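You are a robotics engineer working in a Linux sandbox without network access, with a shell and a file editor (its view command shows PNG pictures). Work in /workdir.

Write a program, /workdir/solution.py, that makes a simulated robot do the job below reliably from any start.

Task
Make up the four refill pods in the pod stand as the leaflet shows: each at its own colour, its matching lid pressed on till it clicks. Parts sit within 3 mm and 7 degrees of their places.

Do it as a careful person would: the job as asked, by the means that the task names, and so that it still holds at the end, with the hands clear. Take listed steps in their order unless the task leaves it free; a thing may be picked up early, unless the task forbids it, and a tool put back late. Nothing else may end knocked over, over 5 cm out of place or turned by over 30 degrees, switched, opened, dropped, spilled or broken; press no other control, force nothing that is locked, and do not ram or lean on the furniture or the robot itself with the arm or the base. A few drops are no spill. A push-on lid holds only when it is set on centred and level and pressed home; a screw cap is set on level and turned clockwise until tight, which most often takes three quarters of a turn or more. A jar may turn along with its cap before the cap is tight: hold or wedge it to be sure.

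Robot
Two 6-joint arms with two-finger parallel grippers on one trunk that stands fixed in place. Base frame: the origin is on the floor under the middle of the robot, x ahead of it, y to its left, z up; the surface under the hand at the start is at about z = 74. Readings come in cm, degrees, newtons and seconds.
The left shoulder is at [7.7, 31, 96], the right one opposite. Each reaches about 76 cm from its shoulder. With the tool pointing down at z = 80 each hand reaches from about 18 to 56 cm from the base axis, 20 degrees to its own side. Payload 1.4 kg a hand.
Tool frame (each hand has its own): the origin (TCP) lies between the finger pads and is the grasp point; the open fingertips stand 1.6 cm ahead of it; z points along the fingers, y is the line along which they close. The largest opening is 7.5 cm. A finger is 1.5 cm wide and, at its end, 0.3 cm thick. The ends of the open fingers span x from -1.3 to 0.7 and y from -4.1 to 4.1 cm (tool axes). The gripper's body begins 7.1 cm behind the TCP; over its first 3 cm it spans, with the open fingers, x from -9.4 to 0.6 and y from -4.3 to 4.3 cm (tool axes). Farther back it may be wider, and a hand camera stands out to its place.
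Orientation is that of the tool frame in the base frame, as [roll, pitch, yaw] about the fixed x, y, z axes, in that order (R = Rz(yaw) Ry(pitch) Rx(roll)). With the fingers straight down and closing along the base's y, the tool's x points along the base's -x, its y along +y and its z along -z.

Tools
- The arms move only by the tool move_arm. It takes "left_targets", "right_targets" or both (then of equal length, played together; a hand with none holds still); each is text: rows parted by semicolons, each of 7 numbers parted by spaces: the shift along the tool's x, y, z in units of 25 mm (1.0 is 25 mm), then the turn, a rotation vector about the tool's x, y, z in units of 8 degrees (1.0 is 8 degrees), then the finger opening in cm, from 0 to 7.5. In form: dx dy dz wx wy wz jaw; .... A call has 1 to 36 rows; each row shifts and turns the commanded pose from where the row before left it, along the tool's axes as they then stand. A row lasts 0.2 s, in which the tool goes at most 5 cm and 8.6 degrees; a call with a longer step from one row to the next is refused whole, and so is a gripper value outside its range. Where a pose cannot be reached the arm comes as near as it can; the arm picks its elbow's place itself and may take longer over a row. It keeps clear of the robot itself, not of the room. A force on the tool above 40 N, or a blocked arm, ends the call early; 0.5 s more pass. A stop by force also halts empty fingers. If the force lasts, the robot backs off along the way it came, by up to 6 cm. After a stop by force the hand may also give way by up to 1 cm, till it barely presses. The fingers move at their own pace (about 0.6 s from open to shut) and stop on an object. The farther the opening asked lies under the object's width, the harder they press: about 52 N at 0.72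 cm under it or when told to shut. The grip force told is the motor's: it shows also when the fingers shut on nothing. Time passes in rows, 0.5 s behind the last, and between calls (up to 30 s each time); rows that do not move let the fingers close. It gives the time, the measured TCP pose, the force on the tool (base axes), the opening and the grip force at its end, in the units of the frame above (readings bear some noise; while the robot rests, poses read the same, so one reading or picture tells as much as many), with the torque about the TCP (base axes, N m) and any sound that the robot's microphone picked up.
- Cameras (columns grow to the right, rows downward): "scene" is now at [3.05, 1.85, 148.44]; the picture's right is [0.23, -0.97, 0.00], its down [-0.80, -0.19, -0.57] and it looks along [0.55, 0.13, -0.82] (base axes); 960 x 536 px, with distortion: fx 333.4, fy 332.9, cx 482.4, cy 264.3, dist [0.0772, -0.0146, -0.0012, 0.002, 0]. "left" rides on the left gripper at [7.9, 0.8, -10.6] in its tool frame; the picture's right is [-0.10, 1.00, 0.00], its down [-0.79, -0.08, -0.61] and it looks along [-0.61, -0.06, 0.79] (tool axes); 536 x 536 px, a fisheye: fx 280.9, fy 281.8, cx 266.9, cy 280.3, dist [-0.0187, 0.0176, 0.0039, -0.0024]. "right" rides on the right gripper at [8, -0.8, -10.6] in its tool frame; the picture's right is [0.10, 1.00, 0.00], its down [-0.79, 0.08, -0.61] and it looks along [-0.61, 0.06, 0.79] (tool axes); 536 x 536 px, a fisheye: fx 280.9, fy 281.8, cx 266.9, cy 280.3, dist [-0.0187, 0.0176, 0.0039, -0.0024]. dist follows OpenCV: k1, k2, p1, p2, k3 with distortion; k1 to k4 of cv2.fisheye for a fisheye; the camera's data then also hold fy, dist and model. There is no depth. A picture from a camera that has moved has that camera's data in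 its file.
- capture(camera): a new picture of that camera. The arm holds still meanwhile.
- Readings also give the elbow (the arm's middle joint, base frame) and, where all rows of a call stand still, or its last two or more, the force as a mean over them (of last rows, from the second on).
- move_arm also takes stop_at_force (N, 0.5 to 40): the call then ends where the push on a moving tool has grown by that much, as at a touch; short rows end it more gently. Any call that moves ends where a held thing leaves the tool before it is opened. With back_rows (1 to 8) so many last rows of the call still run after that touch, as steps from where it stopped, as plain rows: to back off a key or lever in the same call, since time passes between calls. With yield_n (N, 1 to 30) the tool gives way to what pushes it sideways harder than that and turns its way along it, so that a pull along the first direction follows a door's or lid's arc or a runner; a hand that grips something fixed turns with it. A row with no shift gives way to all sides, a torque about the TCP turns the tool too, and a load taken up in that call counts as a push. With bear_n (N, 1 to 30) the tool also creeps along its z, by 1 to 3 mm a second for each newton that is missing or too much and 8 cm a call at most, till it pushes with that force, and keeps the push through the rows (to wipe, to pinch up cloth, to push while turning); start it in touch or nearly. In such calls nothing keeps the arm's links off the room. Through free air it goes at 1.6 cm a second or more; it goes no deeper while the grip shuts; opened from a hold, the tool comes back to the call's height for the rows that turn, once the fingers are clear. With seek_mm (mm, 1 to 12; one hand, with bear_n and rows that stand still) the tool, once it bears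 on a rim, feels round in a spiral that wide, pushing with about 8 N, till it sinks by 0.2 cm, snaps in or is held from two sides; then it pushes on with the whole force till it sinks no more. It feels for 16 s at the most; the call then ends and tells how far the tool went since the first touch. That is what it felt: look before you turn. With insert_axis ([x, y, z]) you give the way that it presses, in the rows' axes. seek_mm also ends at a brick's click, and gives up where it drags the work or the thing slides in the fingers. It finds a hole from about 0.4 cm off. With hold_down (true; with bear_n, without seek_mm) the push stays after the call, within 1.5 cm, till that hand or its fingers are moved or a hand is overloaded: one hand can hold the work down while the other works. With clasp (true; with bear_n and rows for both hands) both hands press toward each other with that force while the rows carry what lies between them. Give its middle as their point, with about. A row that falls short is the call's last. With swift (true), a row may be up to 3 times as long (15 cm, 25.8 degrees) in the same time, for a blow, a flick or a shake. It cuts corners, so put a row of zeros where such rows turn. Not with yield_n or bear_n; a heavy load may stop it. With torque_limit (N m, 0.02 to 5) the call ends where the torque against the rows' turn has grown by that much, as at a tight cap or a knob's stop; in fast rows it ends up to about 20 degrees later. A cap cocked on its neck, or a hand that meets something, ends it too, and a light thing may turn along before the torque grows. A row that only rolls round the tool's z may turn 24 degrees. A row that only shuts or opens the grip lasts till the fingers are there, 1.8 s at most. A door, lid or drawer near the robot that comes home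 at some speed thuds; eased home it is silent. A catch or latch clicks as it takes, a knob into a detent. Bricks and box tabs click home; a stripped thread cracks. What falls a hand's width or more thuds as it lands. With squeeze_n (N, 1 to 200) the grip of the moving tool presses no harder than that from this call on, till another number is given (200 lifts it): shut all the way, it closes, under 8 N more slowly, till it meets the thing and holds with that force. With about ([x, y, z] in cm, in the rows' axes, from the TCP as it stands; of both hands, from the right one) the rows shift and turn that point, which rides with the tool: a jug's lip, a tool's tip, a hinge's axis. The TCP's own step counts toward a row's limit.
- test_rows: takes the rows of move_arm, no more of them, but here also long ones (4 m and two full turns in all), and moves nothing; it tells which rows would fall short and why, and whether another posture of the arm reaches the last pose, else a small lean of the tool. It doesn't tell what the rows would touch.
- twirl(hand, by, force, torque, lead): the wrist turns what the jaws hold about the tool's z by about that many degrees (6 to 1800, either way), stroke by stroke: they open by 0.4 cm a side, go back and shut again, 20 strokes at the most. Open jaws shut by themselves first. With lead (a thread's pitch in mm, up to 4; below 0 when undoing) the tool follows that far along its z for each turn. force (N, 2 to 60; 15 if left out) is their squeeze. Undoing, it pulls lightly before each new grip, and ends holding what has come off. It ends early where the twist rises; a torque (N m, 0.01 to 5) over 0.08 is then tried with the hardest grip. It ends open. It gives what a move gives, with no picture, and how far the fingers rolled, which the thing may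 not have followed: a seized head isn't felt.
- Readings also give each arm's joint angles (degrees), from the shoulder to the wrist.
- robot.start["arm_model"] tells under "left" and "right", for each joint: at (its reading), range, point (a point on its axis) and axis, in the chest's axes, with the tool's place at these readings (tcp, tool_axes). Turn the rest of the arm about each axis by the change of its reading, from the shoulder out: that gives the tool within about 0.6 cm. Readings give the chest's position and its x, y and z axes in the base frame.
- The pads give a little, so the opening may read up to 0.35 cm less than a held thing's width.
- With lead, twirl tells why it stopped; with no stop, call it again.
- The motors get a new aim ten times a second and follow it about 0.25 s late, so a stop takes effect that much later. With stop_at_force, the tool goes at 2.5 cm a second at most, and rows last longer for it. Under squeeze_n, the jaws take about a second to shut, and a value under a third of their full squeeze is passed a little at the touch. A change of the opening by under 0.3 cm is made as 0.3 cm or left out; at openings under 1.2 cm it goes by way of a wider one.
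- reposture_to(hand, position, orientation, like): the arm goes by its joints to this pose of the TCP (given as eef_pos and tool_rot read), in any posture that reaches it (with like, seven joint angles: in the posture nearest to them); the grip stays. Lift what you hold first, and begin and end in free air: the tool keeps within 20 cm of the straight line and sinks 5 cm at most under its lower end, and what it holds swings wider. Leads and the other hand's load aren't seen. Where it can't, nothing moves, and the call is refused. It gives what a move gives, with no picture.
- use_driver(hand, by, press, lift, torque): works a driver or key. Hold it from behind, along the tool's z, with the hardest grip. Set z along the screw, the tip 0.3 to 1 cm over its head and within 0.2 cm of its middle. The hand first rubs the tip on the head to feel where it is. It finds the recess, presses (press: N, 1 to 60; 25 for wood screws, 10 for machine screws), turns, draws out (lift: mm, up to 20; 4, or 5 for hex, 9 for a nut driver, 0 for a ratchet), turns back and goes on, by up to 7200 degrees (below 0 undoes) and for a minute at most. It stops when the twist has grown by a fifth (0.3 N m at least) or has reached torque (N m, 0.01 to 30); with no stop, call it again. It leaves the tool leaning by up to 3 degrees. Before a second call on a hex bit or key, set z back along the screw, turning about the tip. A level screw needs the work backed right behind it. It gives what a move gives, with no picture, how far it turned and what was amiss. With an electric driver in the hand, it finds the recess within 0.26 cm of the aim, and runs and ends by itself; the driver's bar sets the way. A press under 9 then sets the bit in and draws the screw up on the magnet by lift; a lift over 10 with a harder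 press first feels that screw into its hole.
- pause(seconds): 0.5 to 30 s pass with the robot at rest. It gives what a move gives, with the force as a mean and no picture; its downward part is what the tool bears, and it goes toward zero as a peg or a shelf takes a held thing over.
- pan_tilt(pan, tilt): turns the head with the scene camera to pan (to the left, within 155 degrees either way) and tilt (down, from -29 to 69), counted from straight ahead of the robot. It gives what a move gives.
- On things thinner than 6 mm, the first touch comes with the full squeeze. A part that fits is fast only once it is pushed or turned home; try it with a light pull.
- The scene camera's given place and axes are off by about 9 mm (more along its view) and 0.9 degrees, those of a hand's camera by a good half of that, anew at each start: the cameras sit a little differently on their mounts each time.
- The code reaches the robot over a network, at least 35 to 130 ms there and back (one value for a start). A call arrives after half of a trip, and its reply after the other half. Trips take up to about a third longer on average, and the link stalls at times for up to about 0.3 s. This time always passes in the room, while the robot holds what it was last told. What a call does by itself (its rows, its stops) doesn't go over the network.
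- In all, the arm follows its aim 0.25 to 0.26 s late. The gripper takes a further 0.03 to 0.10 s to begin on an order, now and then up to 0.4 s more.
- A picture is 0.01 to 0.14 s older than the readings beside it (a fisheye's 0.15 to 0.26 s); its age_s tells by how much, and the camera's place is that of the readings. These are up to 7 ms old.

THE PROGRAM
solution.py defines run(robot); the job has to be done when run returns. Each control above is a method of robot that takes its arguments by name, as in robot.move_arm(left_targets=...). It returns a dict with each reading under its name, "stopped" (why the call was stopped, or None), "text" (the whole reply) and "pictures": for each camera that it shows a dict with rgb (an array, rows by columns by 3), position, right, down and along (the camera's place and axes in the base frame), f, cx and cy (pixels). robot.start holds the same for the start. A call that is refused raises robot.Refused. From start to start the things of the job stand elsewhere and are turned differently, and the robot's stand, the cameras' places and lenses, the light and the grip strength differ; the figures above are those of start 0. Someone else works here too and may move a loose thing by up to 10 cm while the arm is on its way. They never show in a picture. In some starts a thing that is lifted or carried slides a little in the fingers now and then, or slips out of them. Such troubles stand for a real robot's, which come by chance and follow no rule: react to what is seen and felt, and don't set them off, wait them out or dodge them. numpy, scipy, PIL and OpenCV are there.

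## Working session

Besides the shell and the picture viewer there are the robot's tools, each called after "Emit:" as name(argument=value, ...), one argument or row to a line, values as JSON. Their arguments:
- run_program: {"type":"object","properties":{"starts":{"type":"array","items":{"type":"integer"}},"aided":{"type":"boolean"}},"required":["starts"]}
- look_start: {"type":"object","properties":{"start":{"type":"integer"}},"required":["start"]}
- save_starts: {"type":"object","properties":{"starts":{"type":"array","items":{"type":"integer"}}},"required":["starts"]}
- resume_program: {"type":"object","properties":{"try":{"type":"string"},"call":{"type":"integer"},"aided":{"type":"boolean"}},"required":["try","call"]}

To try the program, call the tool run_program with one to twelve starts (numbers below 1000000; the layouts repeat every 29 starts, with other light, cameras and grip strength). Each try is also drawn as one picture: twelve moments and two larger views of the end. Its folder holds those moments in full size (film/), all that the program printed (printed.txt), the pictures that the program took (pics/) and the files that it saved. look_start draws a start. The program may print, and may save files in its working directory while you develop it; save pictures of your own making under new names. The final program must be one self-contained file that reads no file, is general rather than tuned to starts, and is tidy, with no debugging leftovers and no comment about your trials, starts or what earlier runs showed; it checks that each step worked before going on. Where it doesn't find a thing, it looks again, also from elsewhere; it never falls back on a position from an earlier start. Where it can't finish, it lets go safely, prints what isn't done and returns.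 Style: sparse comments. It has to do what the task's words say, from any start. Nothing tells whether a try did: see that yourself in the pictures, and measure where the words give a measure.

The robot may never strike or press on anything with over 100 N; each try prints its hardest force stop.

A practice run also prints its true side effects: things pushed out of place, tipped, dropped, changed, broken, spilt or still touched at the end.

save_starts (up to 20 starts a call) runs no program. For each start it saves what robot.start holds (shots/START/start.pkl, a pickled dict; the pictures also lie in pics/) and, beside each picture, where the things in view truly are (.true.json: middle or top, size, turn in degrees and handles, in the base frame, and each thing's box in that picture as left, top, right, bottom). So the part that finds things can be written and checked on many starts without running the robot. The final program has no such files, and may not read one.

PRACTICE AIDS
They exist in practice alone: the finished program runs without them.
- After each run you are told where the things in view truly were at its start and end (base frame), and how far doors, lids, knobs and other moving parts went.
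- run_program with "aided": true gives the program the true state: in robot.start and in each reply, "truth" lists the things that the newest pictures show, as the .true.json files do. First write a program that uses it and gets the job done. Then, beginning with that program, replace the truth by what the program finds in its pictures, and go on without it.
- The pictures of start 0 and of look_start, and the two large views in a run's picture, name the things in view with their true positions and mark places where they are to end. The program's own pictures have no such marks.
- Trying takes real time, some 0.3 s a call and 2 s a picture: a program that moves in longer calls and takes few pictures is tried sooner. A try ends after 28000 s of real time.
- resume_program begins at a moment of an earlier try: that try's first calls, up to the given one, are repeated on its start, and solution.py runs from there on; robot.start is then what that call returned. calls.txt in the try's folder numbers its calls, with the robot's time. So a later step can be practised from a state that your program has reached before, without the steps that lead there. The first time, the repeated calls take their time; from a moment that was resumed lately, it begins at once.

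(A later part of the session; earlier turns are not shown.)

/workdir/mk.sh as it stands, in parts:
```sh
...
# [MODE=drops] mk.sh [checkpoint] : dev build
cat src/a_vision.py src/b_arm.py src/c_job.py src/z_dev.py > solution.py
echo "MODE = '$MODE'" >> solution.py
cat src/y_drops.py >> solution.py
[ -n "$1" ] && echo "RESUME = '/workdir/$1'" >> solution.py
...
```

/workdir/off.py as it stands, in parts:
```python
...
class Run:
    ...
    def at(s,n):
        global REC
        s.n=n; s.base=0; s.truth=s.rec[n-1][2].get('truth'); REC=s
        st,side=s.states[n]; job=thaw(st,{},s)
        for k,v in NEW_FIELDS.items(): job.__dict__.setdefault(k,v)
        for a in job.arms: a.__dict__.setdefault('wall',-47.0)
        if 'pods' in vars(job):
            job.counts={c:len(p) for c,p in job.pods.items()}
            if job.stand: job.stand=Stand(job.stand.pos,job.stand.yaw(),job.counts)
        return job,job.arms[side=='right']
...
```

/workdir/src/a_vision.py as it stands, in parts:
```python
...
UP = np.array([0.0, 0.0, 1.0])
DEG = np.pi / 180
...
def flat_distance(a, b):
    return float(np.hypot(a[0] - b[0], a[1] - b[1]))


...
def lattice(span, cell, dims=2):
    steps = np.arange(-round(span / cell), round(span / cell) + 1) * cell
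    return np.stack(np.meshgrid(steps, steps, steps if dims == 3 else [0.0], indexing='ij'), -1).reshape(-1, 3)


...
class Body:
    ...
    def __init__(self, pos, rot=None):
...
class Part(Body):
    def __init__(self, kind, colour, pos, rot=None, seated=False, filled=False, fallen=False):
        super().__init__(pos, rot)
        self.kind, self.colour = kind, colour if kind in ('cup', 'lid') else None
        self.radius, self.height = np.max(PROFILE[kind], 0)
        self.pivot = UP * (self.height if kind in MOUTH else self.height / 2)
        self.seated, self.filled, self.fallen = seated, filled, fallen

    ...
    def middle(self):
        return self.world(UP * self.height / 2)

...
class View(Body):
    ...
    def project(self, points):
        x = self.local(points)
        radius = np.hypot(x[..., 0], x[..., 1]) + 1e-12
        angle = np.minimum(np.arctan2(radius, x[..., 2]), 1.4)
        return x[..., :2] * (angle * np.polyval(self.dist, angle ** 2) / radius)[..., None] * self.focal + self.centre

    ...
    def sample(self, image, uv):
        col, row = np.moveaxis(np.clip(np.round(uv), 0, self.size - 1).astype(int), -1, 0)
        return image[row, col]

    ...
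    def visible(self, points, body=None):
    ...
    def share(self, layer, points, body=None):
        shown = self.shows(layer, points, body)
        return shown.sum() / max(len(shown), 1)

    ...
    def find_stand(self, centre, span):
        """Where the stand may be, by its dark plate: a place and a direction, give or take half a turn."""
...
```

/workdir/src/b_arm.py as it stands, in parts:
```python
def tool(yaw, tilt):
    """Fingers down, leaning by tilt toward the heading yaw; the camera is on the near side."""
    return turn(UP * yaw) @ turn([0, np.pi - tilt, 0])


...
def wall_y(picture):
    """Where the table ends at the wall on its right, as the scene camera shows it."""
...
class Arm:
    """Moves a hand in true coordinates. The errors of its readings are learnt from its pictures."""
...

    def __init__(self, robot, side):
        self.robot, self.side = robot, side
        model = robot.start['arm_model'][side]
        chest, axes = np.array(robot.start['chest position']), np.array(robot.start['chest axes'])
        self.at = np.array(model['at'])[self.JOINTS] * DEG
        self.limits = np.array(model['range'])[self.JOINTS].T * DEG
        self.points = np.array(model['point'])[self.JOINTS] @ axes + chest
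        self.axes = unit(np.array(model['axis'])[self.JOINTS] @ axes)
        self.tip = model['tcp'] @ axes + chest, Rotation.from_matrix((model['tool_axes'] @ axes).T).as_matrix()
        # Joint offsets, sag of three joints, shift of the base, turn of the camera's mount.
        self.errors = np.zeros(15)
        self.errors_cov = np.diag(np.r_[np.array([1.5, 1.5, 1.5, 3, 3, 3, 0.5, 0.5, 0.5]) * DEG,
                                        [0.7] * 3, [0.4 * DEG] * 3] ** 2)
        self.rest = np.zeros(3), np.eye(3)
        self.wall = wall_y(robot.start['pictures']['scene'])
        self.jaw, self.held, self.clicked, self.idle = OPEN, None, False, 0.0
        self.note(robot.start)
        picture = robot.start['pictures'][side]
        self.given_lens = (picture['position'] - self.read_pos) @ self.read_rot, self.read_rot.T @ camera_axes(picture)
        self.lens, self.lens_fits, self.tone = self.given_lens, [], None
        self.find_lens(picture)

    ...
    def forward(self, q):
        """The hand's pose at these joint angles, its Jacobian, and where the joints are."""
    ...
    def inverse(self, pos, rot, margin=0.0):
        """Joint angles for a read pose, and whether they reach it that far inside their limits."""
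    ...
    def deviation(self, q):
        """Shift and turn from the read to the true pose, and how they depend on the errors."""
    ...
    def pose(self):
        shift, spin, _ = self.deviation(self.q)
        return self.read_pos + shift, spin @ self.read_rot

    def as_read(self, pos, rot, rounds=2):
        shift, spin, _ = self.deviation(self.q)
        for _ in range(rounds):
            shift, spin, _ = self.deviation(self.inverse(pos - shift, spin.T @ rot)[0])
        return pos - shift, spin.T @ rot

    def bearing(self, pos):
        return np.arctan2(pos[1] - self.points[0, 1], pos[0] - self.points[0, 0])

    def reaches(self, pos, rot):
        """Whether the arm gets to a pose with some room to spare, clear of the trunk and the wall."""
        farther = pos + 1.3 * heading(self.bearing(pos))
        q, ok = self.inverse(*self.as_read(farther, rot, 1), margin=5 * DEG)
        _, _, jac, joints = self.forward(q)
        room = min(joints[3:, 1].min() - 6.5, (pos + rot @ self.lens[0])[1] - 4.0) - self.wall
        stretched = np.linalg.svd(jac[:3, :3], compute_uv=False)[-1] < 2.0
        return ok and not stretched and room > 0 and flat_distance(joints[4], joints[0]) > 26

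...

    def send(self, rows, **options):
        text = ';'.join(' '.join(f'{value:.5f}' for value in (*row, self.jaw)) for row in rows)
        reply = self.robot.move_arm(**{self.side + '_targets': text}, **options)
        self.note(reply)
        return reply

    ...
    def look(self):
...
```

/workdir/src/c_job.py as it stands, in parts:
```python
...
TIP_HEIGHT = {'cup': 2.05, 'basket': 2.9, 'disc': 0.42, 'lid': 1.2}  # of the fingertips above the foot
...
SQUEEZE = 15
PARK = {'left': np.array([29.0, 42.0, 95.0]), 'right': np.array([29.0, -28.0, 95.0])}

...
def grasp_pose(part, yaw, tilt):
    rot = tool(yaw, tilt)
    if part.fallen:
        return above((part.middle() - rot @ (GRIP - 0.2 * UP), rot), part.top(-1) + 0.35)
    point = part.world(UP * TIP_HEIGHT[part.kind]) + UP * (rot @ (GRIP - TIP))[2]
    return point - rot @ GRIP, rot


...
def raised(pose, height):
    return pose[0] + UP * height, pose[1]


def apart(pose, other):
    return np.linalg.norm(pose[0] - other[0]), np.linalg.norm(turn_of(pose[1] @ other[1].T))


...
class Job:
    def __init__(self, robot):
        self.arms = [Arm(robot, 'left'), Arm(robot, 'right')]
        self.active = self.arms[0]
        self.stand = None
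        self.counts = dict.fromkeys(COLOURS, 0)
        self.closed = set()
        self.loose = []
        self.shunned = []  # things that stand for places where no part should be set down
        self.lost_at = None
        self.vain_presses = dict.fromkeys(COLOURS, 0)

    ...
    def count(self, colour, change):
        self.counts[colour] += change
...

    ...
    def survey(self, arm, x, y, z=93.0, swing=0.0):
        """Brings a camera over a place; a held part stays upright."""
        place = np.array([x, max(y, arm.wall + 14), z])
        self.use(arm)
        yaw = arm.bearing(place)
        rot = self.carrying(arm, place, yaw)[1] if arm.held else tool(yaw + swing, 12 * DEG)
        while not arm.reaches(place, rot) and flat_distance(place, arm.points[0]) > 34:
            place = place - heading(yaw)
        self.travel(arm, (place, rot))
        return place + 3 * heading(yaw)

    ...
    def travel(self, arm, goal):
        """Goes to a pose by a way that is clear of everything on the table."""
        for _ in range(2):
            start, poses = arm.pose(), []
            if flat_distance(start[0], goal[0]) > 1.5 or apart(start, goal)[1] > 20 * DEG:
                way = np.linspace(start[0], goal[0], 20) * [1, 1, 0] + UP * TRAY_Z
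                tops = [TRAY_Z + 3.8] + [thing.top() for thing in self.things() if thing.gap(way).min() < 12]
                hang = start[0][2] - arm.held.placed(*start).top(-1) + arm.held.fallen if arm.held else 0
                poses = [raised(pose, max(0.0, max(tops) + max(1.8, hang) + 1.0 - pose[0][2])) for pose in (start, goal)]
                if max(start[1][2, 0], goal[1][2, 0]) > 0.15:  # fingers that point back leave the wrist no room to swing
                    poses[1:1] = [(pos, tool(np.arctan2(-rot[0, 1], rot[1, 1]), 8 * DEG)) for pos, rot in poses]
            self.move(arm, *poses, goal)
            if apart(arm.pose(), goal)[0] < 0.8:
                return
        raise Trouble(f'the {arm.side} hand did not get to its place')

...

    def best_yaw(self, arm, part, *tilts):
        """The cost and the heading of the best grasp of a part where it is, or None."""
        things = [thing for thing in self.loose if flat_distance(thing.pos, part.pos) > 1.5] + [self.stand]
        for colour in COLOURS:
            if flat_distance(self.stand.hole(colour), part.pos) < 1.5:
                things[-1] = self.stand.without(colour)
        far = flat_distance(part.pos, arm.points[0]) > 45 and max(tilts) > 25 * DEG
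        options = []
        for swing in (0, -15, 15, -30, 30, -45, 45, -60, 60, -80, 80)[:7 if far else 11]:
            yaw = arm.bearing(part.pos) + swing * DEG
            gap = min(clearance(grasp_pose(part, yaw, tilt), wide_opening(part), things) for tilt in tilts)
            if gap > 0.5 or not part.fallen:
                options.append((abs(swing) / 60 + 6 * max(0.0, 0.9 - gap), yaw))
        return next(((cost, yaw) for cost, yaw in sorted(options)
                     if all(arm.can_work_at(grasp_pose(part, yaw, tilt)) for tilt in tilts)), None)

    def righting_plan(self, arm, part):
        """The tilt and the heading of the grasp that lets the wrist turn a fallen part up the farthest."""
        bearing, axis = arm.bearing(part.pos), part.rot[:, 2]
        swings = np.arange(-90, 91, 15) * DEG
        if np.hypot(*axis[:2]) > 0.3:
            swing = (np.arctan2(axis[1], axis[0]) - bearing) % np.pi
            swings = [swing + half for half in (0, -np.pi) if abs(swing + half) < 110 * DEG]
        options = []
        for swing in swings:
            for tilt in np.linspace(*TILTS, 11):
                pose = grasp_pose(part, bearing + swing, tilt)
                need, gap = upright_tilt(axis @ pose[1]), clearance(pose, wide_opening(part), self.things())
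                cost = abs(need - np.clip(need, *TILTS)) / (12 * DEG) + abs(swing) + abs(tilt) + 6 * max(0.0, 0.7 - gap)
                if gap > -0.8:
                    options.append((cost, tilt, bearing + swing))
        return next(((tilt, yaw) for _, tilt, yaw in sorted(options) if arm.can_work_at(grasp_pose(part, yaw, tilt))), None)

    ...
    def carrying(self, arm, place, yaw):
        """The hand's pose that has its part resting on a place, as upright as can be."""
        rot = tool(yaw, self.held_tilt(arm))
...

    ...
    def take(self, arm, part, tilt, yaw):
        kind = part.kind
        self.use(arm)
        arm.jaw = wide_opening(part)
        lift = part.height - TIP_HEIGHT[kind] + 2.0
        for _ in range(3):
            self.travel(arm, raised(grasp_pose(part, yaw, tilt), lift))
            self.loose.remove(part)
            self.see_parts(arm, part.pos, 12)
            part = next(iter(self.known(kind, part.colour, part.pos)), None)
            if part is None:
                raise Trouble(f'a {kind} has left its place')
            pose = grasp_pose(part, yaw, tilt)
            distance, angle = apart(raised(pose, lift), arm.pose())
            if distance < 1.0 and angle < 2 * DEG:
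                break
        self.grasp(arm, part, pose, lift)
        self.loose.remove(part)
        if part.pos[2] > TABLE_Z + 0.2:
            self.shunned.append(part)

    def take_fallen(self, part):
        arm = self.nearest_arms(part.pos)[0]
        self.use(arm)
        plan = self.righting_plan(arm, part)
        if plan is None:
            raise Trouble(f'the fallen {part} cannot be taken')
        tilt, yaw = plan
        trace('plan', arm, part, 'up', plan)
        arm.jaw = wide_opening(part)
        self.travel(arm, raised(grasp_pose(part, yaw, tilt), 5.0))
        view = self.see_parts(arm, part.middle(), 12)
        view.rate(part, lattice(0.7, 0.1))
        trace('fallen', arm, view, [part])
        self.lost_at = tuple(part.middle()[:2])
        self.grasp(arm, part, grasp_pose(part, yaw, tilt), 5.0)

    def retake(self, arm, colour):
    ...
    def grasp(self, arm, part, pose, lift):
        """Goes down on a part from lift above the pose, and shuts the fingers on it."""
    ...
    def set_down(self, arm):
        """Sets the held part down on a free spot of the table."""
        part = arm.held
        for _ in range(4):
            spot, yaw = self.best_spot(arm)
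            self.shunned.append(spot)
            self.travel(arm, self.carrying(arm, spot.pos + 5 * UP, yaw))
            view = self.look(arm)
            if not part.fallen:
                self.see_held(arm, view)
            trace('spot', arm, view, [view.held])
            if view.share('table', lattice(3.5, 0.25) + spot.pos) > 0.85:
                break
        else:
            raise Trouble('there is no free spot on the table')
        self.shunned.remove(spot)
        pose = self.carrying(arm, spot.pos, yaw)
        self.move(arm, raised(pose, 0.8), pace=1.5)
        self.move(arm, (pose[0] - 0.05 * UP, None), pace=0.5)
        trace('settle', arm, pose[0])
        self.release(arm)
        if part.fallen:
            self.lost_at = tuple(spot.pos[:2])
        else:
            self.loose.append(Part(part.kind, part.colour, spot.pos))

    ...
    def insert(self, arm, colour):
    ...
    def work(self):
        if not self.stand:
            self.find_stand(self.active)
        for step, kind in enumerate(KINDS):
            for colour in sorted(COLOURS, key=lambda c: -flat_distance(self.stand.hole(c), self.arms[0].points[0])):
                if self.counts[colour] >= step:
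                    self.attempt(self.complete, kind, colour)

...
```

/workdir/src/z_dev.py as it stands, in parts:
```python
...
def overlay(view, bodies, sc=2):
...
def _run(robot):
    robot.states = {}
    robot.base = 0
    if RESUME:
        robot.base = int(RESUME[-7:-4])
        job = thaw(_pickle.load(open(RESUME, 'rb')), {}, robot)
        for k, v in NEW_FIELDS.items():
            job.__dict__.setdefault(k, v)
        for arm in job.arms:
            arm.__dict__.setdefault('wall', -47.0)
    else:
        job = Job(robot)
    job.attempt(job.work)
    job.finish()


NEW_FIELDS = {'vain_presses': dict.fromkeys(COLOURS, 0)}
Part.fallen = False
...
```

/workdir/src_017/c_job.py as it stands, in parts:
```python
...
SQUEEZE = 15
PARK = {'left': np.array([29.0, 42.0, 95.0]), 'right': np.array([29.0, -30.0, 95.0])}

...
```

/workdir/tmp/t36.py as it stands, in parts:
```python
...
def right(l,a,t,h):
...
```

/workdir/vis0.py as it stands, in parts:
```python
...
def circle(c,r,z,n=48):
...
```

```bash
cd /workdir && export OMP_NUM_THREADS=1 OPENBLAS_NUM_THREADS=1 && cat > tmp/t48.py <<'E'
import sys; sys.path.insert(0,'/workdir')
from off import *
r=Run('018'); ims=[]
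for n in (42,45,48,51):
    job,arm=r.at(n); v=job.look(arm); spot=job.shunned[-1].pos
    pts=lattice(3.5,.25)+spot; ok=v.visible(pts); tb=v.sample(v.layers['table'],v.project(pts))
    im=overlay(v,[v.held],1)
    for u,o,t in zip(v.project(pts),ok,tb):
        if o: cv2.circle(im,tuple(u.astype(int)),0,(0,255,0) if t else (0,0,255),-1)
    ims.append(im[:400,68:468]); print(n,spot,ok.sum(),v.share('table',pts),arm.q/DEG)
print(arm.limits/DEG)
for n in (52,53,54,56,67,80): print(n,r.rec[n-1][2]['left_joint angles'],r.rec[n-1][2]['left_eef_pos'],r.rec[n-1][2]['left_tool_rot'],r.rec[n-1][2]['right_eef_pos'])
cv2.imwrite('/workdir/tmp/a.png',np.hstack(ims))
E
timeout 550 python3 tmp/t48.py
```

```text
42 [34. 46. 74.] 117 0.42735042735042733 [-17.3  53.4  76.6  75.7 107.3 -26.9]
45 [34. 16. 74.] 117 0.4444444444444444 [14.3 51.6 80.1 75.  75.5 28.2]
48 [34. 36. 74.] 114 0.4473684210526316 [-25.8  46.8  89.8  70.2  75.1  28.1]
51 [34. 26. 74.] 134 0.5597014925373134 [ 22.5  43.9  93.8  67.7 106.6 -27.4]
[[-148.  -88.    2.  -88.    2. -118.]
 [ 173.  118.  175.   88.  178.  118.]]
52 [68.7, 50.2, 0.0, 66.2, 64.9, 102.3, -70.8] [29.43, -9.06, 84.6] [177.2, -12.0, 40.7] [28.65, -28.26, 94.74]
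53 [68.8, 49.7, 0.0, 65.9, 65.8, 102.8, -70.4] [29.4, -8.96, 85.28] [177.0, -12.5, 41.1] [28.65, -28.26, 94.74]
54 [54.3, 34.6, 0.0, 88.1, 59.1, 83.5, -117.6] [32.16, -3.02, 85.1] [178.6, 6.6, 8.1] [28.65, -28.26, 94.74]
56 [54.6, 33.4, 0.0, 90.1, 57.6, 84.1, -117.6] [32.0, -2.85, 85.17] [178.2, 5.7, 7.7] [28.65, -28.26, 94.74]
67 [54.7, 35.3, 0.0, 93.4, 52.3, 84.3, -117.8] [31.9, -2.78, 82.53] [178.3, 5.6, 7.5] [28.64, -28.26, 94.74]
80 [55.6, 33.0, 0.0, 96.4, 52.2, 86.0, -117.7] [31.09, -1.87, 82.85] [179.6, 4.3, 6.7] [28.64, -28.26, 94.74]
```

View /workdir/tmp/a.png

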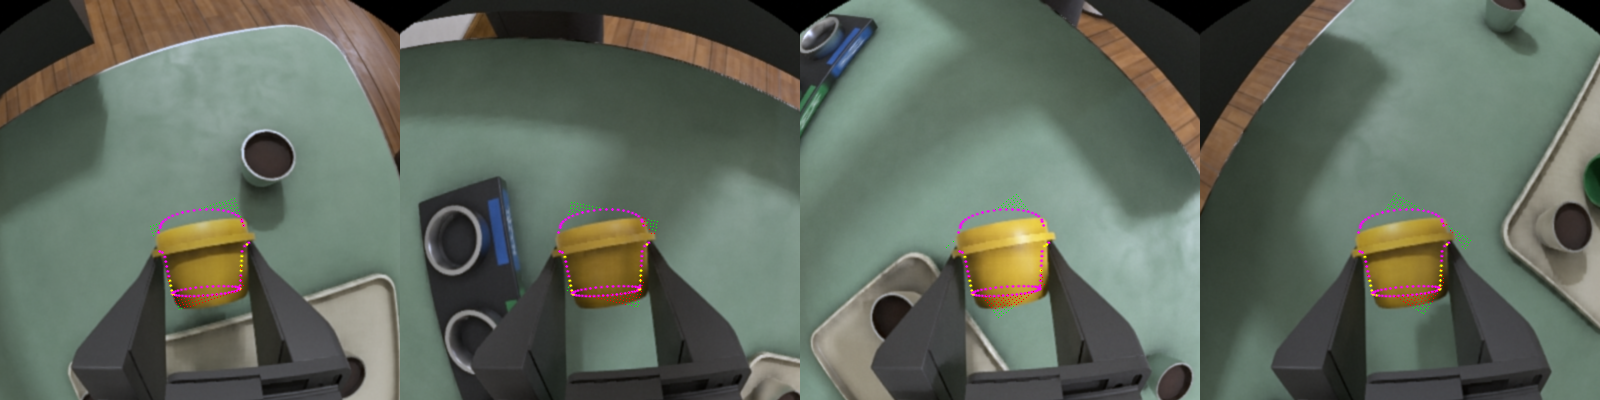

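```bash
cd /workdir && export OMP_NUM_THREADS=1 OPENBLAS_NUM_THREADS=1 && python3 - <<'E'
def sub(path, old, new, n=1):
    s=open(path).read(); assert s.count(old)==n,(path,old,s.count(old)); open(path,'w').write(s.replace(old,new))
A,B,C='src/a_vision.py','src/b_arm.py','src/c_job.py'
sub(B,'''    def __init__(self, robot, side):
        self.robot, self.side = robot, side
''','''    def __init__(self, robot, side, right_bound):
        self.robot, self.side, self.right_bound = robot, side, right_bound
''')
sub(B,'''        self.wall = wall_y(robot.start['pictures']['scene'])
''','')
sub(B,'- 4.0) - self.wall','- 4.0) - self.right_bound')
sub(B,'clear of the trunk and the wall.','clear of the trunk and of what is on its right.')
sub(B,'''    def send(self''','''    def swivel(self, start, goal):
        """Poses on the line between two, turned as when all joints go evenly, which keeps those within their range."""
        angles = np.linspace(*[self.inverse(*self.as_read(*pose))[0] for pose in (start, goal)], 7)
        return [(pos, self.deviation(q)[1] @ self.forward(q)[1]) for pos, q in zip(np.linspace(start[0], goal[0], 7), angles)]

    def send(self''')
sub(C,"max(y, arm.wall + 14)","max(y, arm.right_bound + 14)")
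sub(C,"[Arm(robot, 'left'), Arm(robot, 'right')]","[Arm(robot, 'left', PARK['right'][1] + 9), Arm(robot, 'right', wall_y(robot.start['pictures']['scene']))]")
sub(C,"[29.0, -28.0, 95.0]","[29.0, -30.0, 95.0]")
sub(C,"        self.active = self.arms[0]\n","        self.active = self.arms[1]\n")
sub(C,'''        if not self.stand:
            self.find_stand(self.active)
''','''        if not self.stand:
            self.find_stand(self.arms[0])
''')
sub(C,'''        for _ in range(2):
            start, poses = arm.pose(), []
            if flat_distance(start[0], goal[0]) > 1.5 or apart(start, goal)[1] > 20 * DEG:
''','''        for again in (False, True):
            start, poses = arm.pose(), []
            angle = apart(start, goal)[1]
            if flat_distance(start[0], goal[0]) > 1.5 or angle > 20 * DEG:
''')
sub(C,'''                if max(start[1][2, 0], goal[1][2, 0]) > 0.15:  # fingers that point back leave the wrist no room to swing
                    poses[1:1] = [(pos, tool(np.arctan2(-rot[0, 1], rot[1, 1]), 8 * DEG)) for pos, rot in poses]
''','''                if again or angle > 80 * DEG or max(start[1][2, 0], goal[1][2, 0]) > 0.15:
                    poses[1:1] = arm.swivel(*poses)[1:-1]
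''')
sub(C,'''            self.travel(arm, self.carrying(arm, spot.pos + 5 * UP, yaw))
            view = self.look(arm)
            if not part.fallen:
''','''            lookout = spot.pos + 11 * UP, tool(arm.bearing(spot.pos), 15 * DEG)
            self.travel(arm, lookout if part.fallen else self.carrying(arm, spot.pos + 5 * UP, yaw))
            view = self.look(arm)
            if not part.fallen:
''')
sub(C,'''        pose = self.carrying(arm, spot.pos, yaw)
''','''        pose = self.carrying(arm, spot.pos, yaw)
        if part.fallen:
            self.travel(arm, raised(pose, 4.0))
''')
sub('src/z_dev.py',"setdefault('wall', -47.0)","setdefault('right_bound', -47.0 if arm.side == 'right' else -21.0)")
sub('off.py',"setdefault('wall',-47.0)","setdefault('right_bound',-47.0 if a.side=='right' else -21.0)")
sub('src/y_drops.py',"self.find_stand(self.active)","self.find_stand(self.arms[0])")
E
./mk.sh runs/012_start22/ck205.pkl
```

```text
(no output)
```

Emit:
resume_program(
  try="012_start22",
  call=205,
  aided=true,
)

```text
start 22: the program ran to its end; ended at 1586 s after 583 calls; force stops 0; side effects: none; picture: runs/019_start22/film.png
truly, at the start (base frame, cm): pod stand middle [46.6, 9.9, 75.8], turned -157.0 degrees; pod cup middle [51.1, 34.3, 76.1], turned -2.0 degrees; coffee basket middle [45.7, 49.5, 76.3], turned 129.0 degrees; spreader disc middle [43.5, -12.1, 75.0], turned 0.0 degrees; pod cup middle [44.3, 57.4, 76.1], turned -2.0 degrees; coffee basket middle [43.5, 34.6, 76.3], turned -2.0 degrees; spreader disc middle [43.5, -27.3, 75.0], turned 0.0 degrees; pod cup middle [43.8, 42.2, 76.1], turned -2.0 degrees; coffee basket middle [51.9, 57.1, 76.3], turned -2.0 degrees; spreader disc middle [52.0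, -20.8, 75.0], turned 122.0 degrees; pod cup middle [53.1, 51.1, 76.1], turned 79.0 degrees; coffee basket middle [51.4, 41.9, 76.3], turned -2.0 degrees; spreader disc middle [51.1, -34.9, 75.0], turned 0.0 degrees; pod lid middle [43.5, -34.9, 75.6], turned 0.0 degrees; pod lid middle [51.1, -12.1, 75.6], turned 0.0 degrees; pod lid middle [43.5, -19.7, 75.6], turned 0.0 degrees
truly, at the end (base frame, cm): pod stand middle [46.6, 9.9, 75.8], turned -157.0 degrees; pod cup middle [57.4, 14.6, 77.7], turned -4.0 degrees; coffee basket middle [43.1, 8.5, 78.2], turned 70.0 degrees; pod cup middle [50.2, 11.5, 77.7], turned 128.0 degrees; spreader disc middle [42.0, -29.4, 75.0], turned 15.0 degrees; pod cup middle [43.1, 8.4, 77.7], turned 94.0 degrees; pod cup middle [35.9, 5.3, 77.7], turned -65.0 degrees; coffee basket middle [36.0, 5.3, 78.2], turned -166.0 degrees; spreader disc middle [43.2, 8.4, 80.1], turned 47.0 degrees; pod lid middle [57.4, 14.6, 80.0], turned 96.0 degrees; pod lid middle [50.2, 11.5, 80.0], turned 52.0 degrees; pod lid middle [43.1, 8.4, 80.0], turned 35.0 degrees; pod lid middle [58.0, -25.8, 75.2], turned -137.0 degrees; pod tray middle [47.7, 45.9, 74.6], turned -92.0 degrees; pod lid tray middle [47.3, -23.5, 74.6], turned -90.0 degrees
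Trouble: a cup has left its place
Trouble: a disc has left its place
Trouble: a disc has left its place
Trouble: a disc has left its place
Trouble: a disc has left its place
Trouble: a disc has left its place
Trouble: a disc has left its place
Trouble: a disc has left its place
Trouble: a disc has left its place
red pod: made up, lid clicked
yellow pod: made up, lid clicked
green pod: made up, lid clicked
blue pod: not done: disc, lid
```

```bash
cd /workdir; grep -E "fallen|PLAN|TROUBLE|spot|reach|stopped" runs/019_start22/debug.txt | cut -c1-170 | grep -vE "PLAN left (disc|basket|.* lid) .*-> (red|yellow|green|blue)" | head -75
```

```text
#0 PLAN left red cup [65.02 18.37 74.19] -> red tilt 32.0 swing 0.0
#26 fallen yellow cup [42.01 56.42 76.14] lean 180.0 head -0.0 m 16.11 TRUE [42.4, 56.3] [74.2, 79.0] tilt 166
#29 fallen yellow cup [41.67 56.61 76.58] lean 73.0 head -120.0 m 16.53 TRUE [42.4, 56.3] [74.2, 79.0] tilt 166
#32 fallen yellow cup [41.79 56.47 76.58] lean 73.0 head -165.0 m 15.98 TRUE [42.4, 56.3] [74.2, 79.0] tilt 166
#32 PLAN left yellow cup [42.05 56.86 77.88] -> up tilt 42.0 swing -45.0
#35 fallen yellow cup [42.35 56.46 76.14] lean 180.0 head -0.0 m 10.35 TRUE [42.4, 56.3] [74.2, 79.0] tilt 166
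#42 spot yellow cup [34.43 46.38 84.01] lean 152.86 head -149.85 m 0.0 TRUE [34.8, 46.1] [81.4, 88.1] tilt 139
#50 PLAN left yellow cup [36.53 45.54 74.05] -> yellow tilt 8.0 swing 0.0
#74 fallen green cup [45.36 40.96 76.58] lean 73.0 head -150.0 m 16.26 TRUE [45.9, 41.2] [73.2, 80.0] tilt 74
#77 fallen green cup [45.28 41.49 76.58] lean 73.0 head -150.0 m 18.01 TRUE [45.9, 41.2] [73.2, 80.0] tilt 74
#80 fallen green cup [45.4  41.09 76.58] lean 73.0 head -150.0 m 19.53 TRUE [45.9, 41.2] [73.2, 80.0] tilt 74
#80 PLAN left green cup [46.84 41.92 76.07] -> up tilt 42.0 swing 13.72
#83 fallen green cup [45.6  41.29 76.58] lean 73.0 head -150.0 m 21.18 TRUE [45.9, 41.2] [73.2, 80.0] tilt 74
#89 spot green cup [34.09 45.99 83.92] lean 46.33 head -149.81 m 0.0 TRUE [34.5, 45.8] [80.5, 87.4] tilt 47
#97 PLAN left green cup [34.24 46.38 74.03] -> green tilt 8.0 swing 0.0
#119 fallen blue cup [48.68 50.08 76.14] lean 180.0 head -0.0 m 14.67 TRUE [49.3, 50.1] [74.4, 77.9] tilt 180
#122 fallen blue cup [48.54 50.67 76.14] lean 180.0 head -0.0 m 13.21 TRUE [49.3, 50.1] [74.4, 77.9] tilt 180
#125 fallen blue cup [48.59 50.46 76.14] lean 180.0 head -0.0 m 15.86 TRUE [49.3, 50.1] [74.4, 77.9] tilt 180
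#125 PLAN left blue cup [48.59 50.46 77.88] -> up tilt 42.0 swing -45.0
#128 fallen blue cup [48.79 50.46 76.14] lean 180.0 head -0.0 m 10.6 TRUE [49.3, 50.1] [74.4, 77.9] tilt 180
#136 spot blue cup [34.35 46.24 84.1 ] lean 152.16 head -149.8 m 0.0 TRUE [35.0, 46.1] [80.6, 87.0] tilt 152
#144 PLAN left blue cup [37.17 45.42 74.19] -> blue tilt 8.0 swing 0.0
#147 TROUBLE a cup has left its place
#153 fallen blue cup [37.57 44.96 75.74] lean 0.0 head 0.0 m 20.26 TRUE [38.2, 45.1] [73.3, 79.3] tilt 22
#156 fallen blue cup [37.11 45.69 76.89] lean 155.0 head 45.0 m 15.92 TRUE [38.2, 45.1] [73.3, 79.3] tilt 22
#159 fallen blue cup [37.51 45.49 75.74] lean 0.0 head 0.0 m 19.36 TRUE [38.2, 45.1] [73.3, 79.3] tilt 22
#159 PLAN left blue cup [37.51 45.49 74.  ] -> up tilt -2.4 swing 0.0
#162 fallen blue cup [37.31 45.19 75.74] lean 0.0 head 0.0 m 15.95 TRUE [38.2, 45.1] [73.3, 79.3] tilt 22
#168 spot blue cup [34.18 45.98 83.91] lean 17.3 head -149.78 m 0.0 TRUE [34.8, 45.5] [80.8, 88.0] tilt 39
#176 PLAN left blue cup [34.95 44.92 74.02] -> blue tilt 8.0 swing 0.0
#257 fallen basket [47.87 44.55 76.3 ] lean 180.0 head -0.0 m 13.15 TRUE [48.4, 44.6] [74.4, 78.2] tilt 180
#260 fallen basket [47.81 44.96 76.3 ] lean 180.0 head -0.0 m 9.68 TRUE [48.4, 44.6] [74.4, 78.2] tilt 180
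#263 fallen basket [47.76 44.83 76.3 ] lean 180.0 head -0.0 m 12.79 TRUE [48.4, 44.6] [74.4, 78.2] tilt 180
#263 PLAN left basket [47.76 44.83 78.2 ] -> up tilt 42.0 swing 0.0
#266 fallen basket [47.86 44.73 76.3 ] lean 180.0 head -0.0 m 8.64 TRUE [48.4, 44.6] [74.4, 78.2] tilt 180
#272 spot basket [34.22 47.9  84.03] lean 153.03 head -147.39 m 0.0 TRUE [34.8, 47.7] [80.9, 86.6] tilt 153
#283 fallen basket [31.91 48.76 75.62] lean 83.0 head -105.0 m 8.22 TRUE [33.0, 48.4] [73.4, 78.0] tilt 83
#286 fallen basket [32.17 49.01 75.62] lean 83.0 head -105.0 m 10.86 TRUE [33.0, 48.4] [73.4, 78.0] tilt 83
#289 fallen basket [32.49 48.68 75.62] lean 83.0 head -105.0 m 11.28 TRUE [33.0, 48.4] [73.4, 78.0] tilt 83
#289 PLAN left basket [32.98 50.5  75.39] -> up tilt 42.0 swing 37.74
#292 fallen basket [32.49 48.98 75.62] lean 83.0 head -105.0 m 14.76 TRUE [33.0, 48.4] [73.4, 78.0] tilt 83
#298 spot basket [34.25 48.26 84.05] lean 56.32 head -147.18 m 0.0 TRUE [34.7, 47.8] [81.3, 86.9] tilt 56
#323 PLAN right disc [ 45.93 -11.39  74.32] -> [32. -8. 74.] tilt 8.0 swing 0.0
#333 spot disc [31.85 -7.88 79.51] lean 0.17 head -61.75 m 0.0 TRUE [31.8, -7.7] [78.8, 80.0] tilt 0
#355 PLAN right disc [ 51.53 -22.06  74.22] -> [32. -8. 74.] tilt 8.0 swing 0.0
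#365 spot disc [32.07 -7.75 79.55] lean 0.25 head -4.95 m 0.0 TRUE [32.0, -7.5] [78.8, 80.0] tilt 1
#386 PLAN right disc [ 49.55 -32.84  74.29] -> green tilt 16.0 swing 0.0
#405 PLAN right disc [ 42.21 -29.14  74.43] -> blue tilt 8.0 swing 80.0
#408 TROUBLE a disc has left its place
#411 PLAN right disc [ 41.59 -29.49  74.36] -> blue tilt 8.0 swing 80.0
#414 TROUBLE a disc has left its place
#417 PLAN right disc [ 41.6  -29.57  74.37] -> blue tilt 8.0 swing 80.0
#420 TROUBLE a disc has left its place
#423 PLAN right disc [ 41.59 -29.49  74.36] -> blue tilt 8.0 swing 80.0
#426 TROUBLE a disc has left its place
#429 PLAN right disc [ 41.61 -29.45  74.35] -> blue tilt 8.0 swing 80.0
#432 TROUBLE a disc has left its place
#435 PLAN right disc [ 41.62 -29.49  74.36] -> blue tilt 8.0 swing 80.0
#438 TROUBLE a disc has left its place
#441 PLAN right disc [ 41.63 -29.49  74.36] -> blue tilt 8.0 swing 80.0
#444 TROUBLE a disc has left its place
#447 PLAN right disc [ 41.62 -29.44  74.39] -> blue tilt 8.0 swing 80.0
#450 TROUBLE a disc has left its place
#450 PLAN right red lid [ 42.17 -32.81  74.44] -> [28. -2. 74.] tilt 8.0 swing 0.0
#459 spot red lid [27.9  -2.11 79.93] lean 0.91 head -34.42 m 0.0 TRUE [27.6, -2.1] [78.3, 80.9] tilt 2
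#496 PLAN right yellow lid [ 51.77 -14.72  74.44] -> [34. -8. 74.] tilt 8.0 swing 0.0
#506 spot yellow lid [33.86 -7.84 80.07] lean 0.56 head -124.8 m 0.0 TRUE [33.8, -7.7] [78.6, 81.0] tilt 0
#550 PLAN right green lid [ 44.01 -19.23  74.54] -> green tilt 16.0 swing 0.0
```

```bash
cd /workdir && export OMP_NUM_THREADS=1 OPENBLAS_NUM_THREADS=1 && python3 - <<'E'
def sub(path, old, new, n=1):
    s=open(path).read(); assert s.count(old)==n,(path,old,s.count(old)); open(path,'w').write(s.replace(old,new))
A,B,C='src/a_vision.py','src/b_arm.py','src/c_job.py'
sub(C,'''        self.lost_at = None
        self.vain_presses''','''        self.balks = []  # place and heading of each grasp that came to nothing
        self.lost_at = None
        self.vain_presses''')
sub(C,'''            if gap > 0.5 or not part.fallen:
                options.append((abs(swing) / 60 + 6 * max(0.0, 0.9 - gap), yaw))
''','''            if gap > 0.5 or not part.fallen:
                options.append((abs(swing) / 60 + 6 * max(0.0, 0.9 - gap) + self.balk_cost(part, yaw), yaw))
''')
sub(C,'''    def best_yaw(self''','''    def balk_cost(self, part, yaw):
        return 3 * sum(flat_distance(place, part.middle()) < 2 and abs(yaw - other) < 25 * DEG for place, other in self.balks)

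    def best_yaw(self''')
sub(C,'''                if gap > -0.8:
                    options.append((cost, tilt, bearing + swing))
''','''                if gap > -0.8:
                    options.append((cost + self.balk_cost(part, bearing + swing), tilt, bearing + swing))
''')
sub(C,'''        lift = part.height - TIP_HEIGHT[kind] + 2.0
''','''        lift = part.height - TIP_HEIGHT[kind] + 2.0
        self.balks.append((part.middle(), yaw))
''')
sub(C,'''        self.grasp(arm, part, pose, lift)
        self.loose.remove(part)
''','''        self.grasp(arm, part, pose, lift)
        self.balks.pop()
        self.loose.remove(part)
''')
sub(C,'''        self.grasp(arm, part, grasp_pose(part, yaw, tilt), 5.0)
''','''        self.balks.append((part.middle(), yaw))
        self.grasp(arm, part, grasp_pose(part, yaw, tilt), 5.0)
        self.balks.pop()
''')
sub('src/z_dev.py',"NEW_FIELDS = {","NEW_FIELDS = {'balks': [], ")
E
./mk.sh; python3 -c "import ast;ast.parse(open('solution.py').read())"; tail -2 solution.py
```

```text
if MODE == 'drops':
    Job.work = _drops
```

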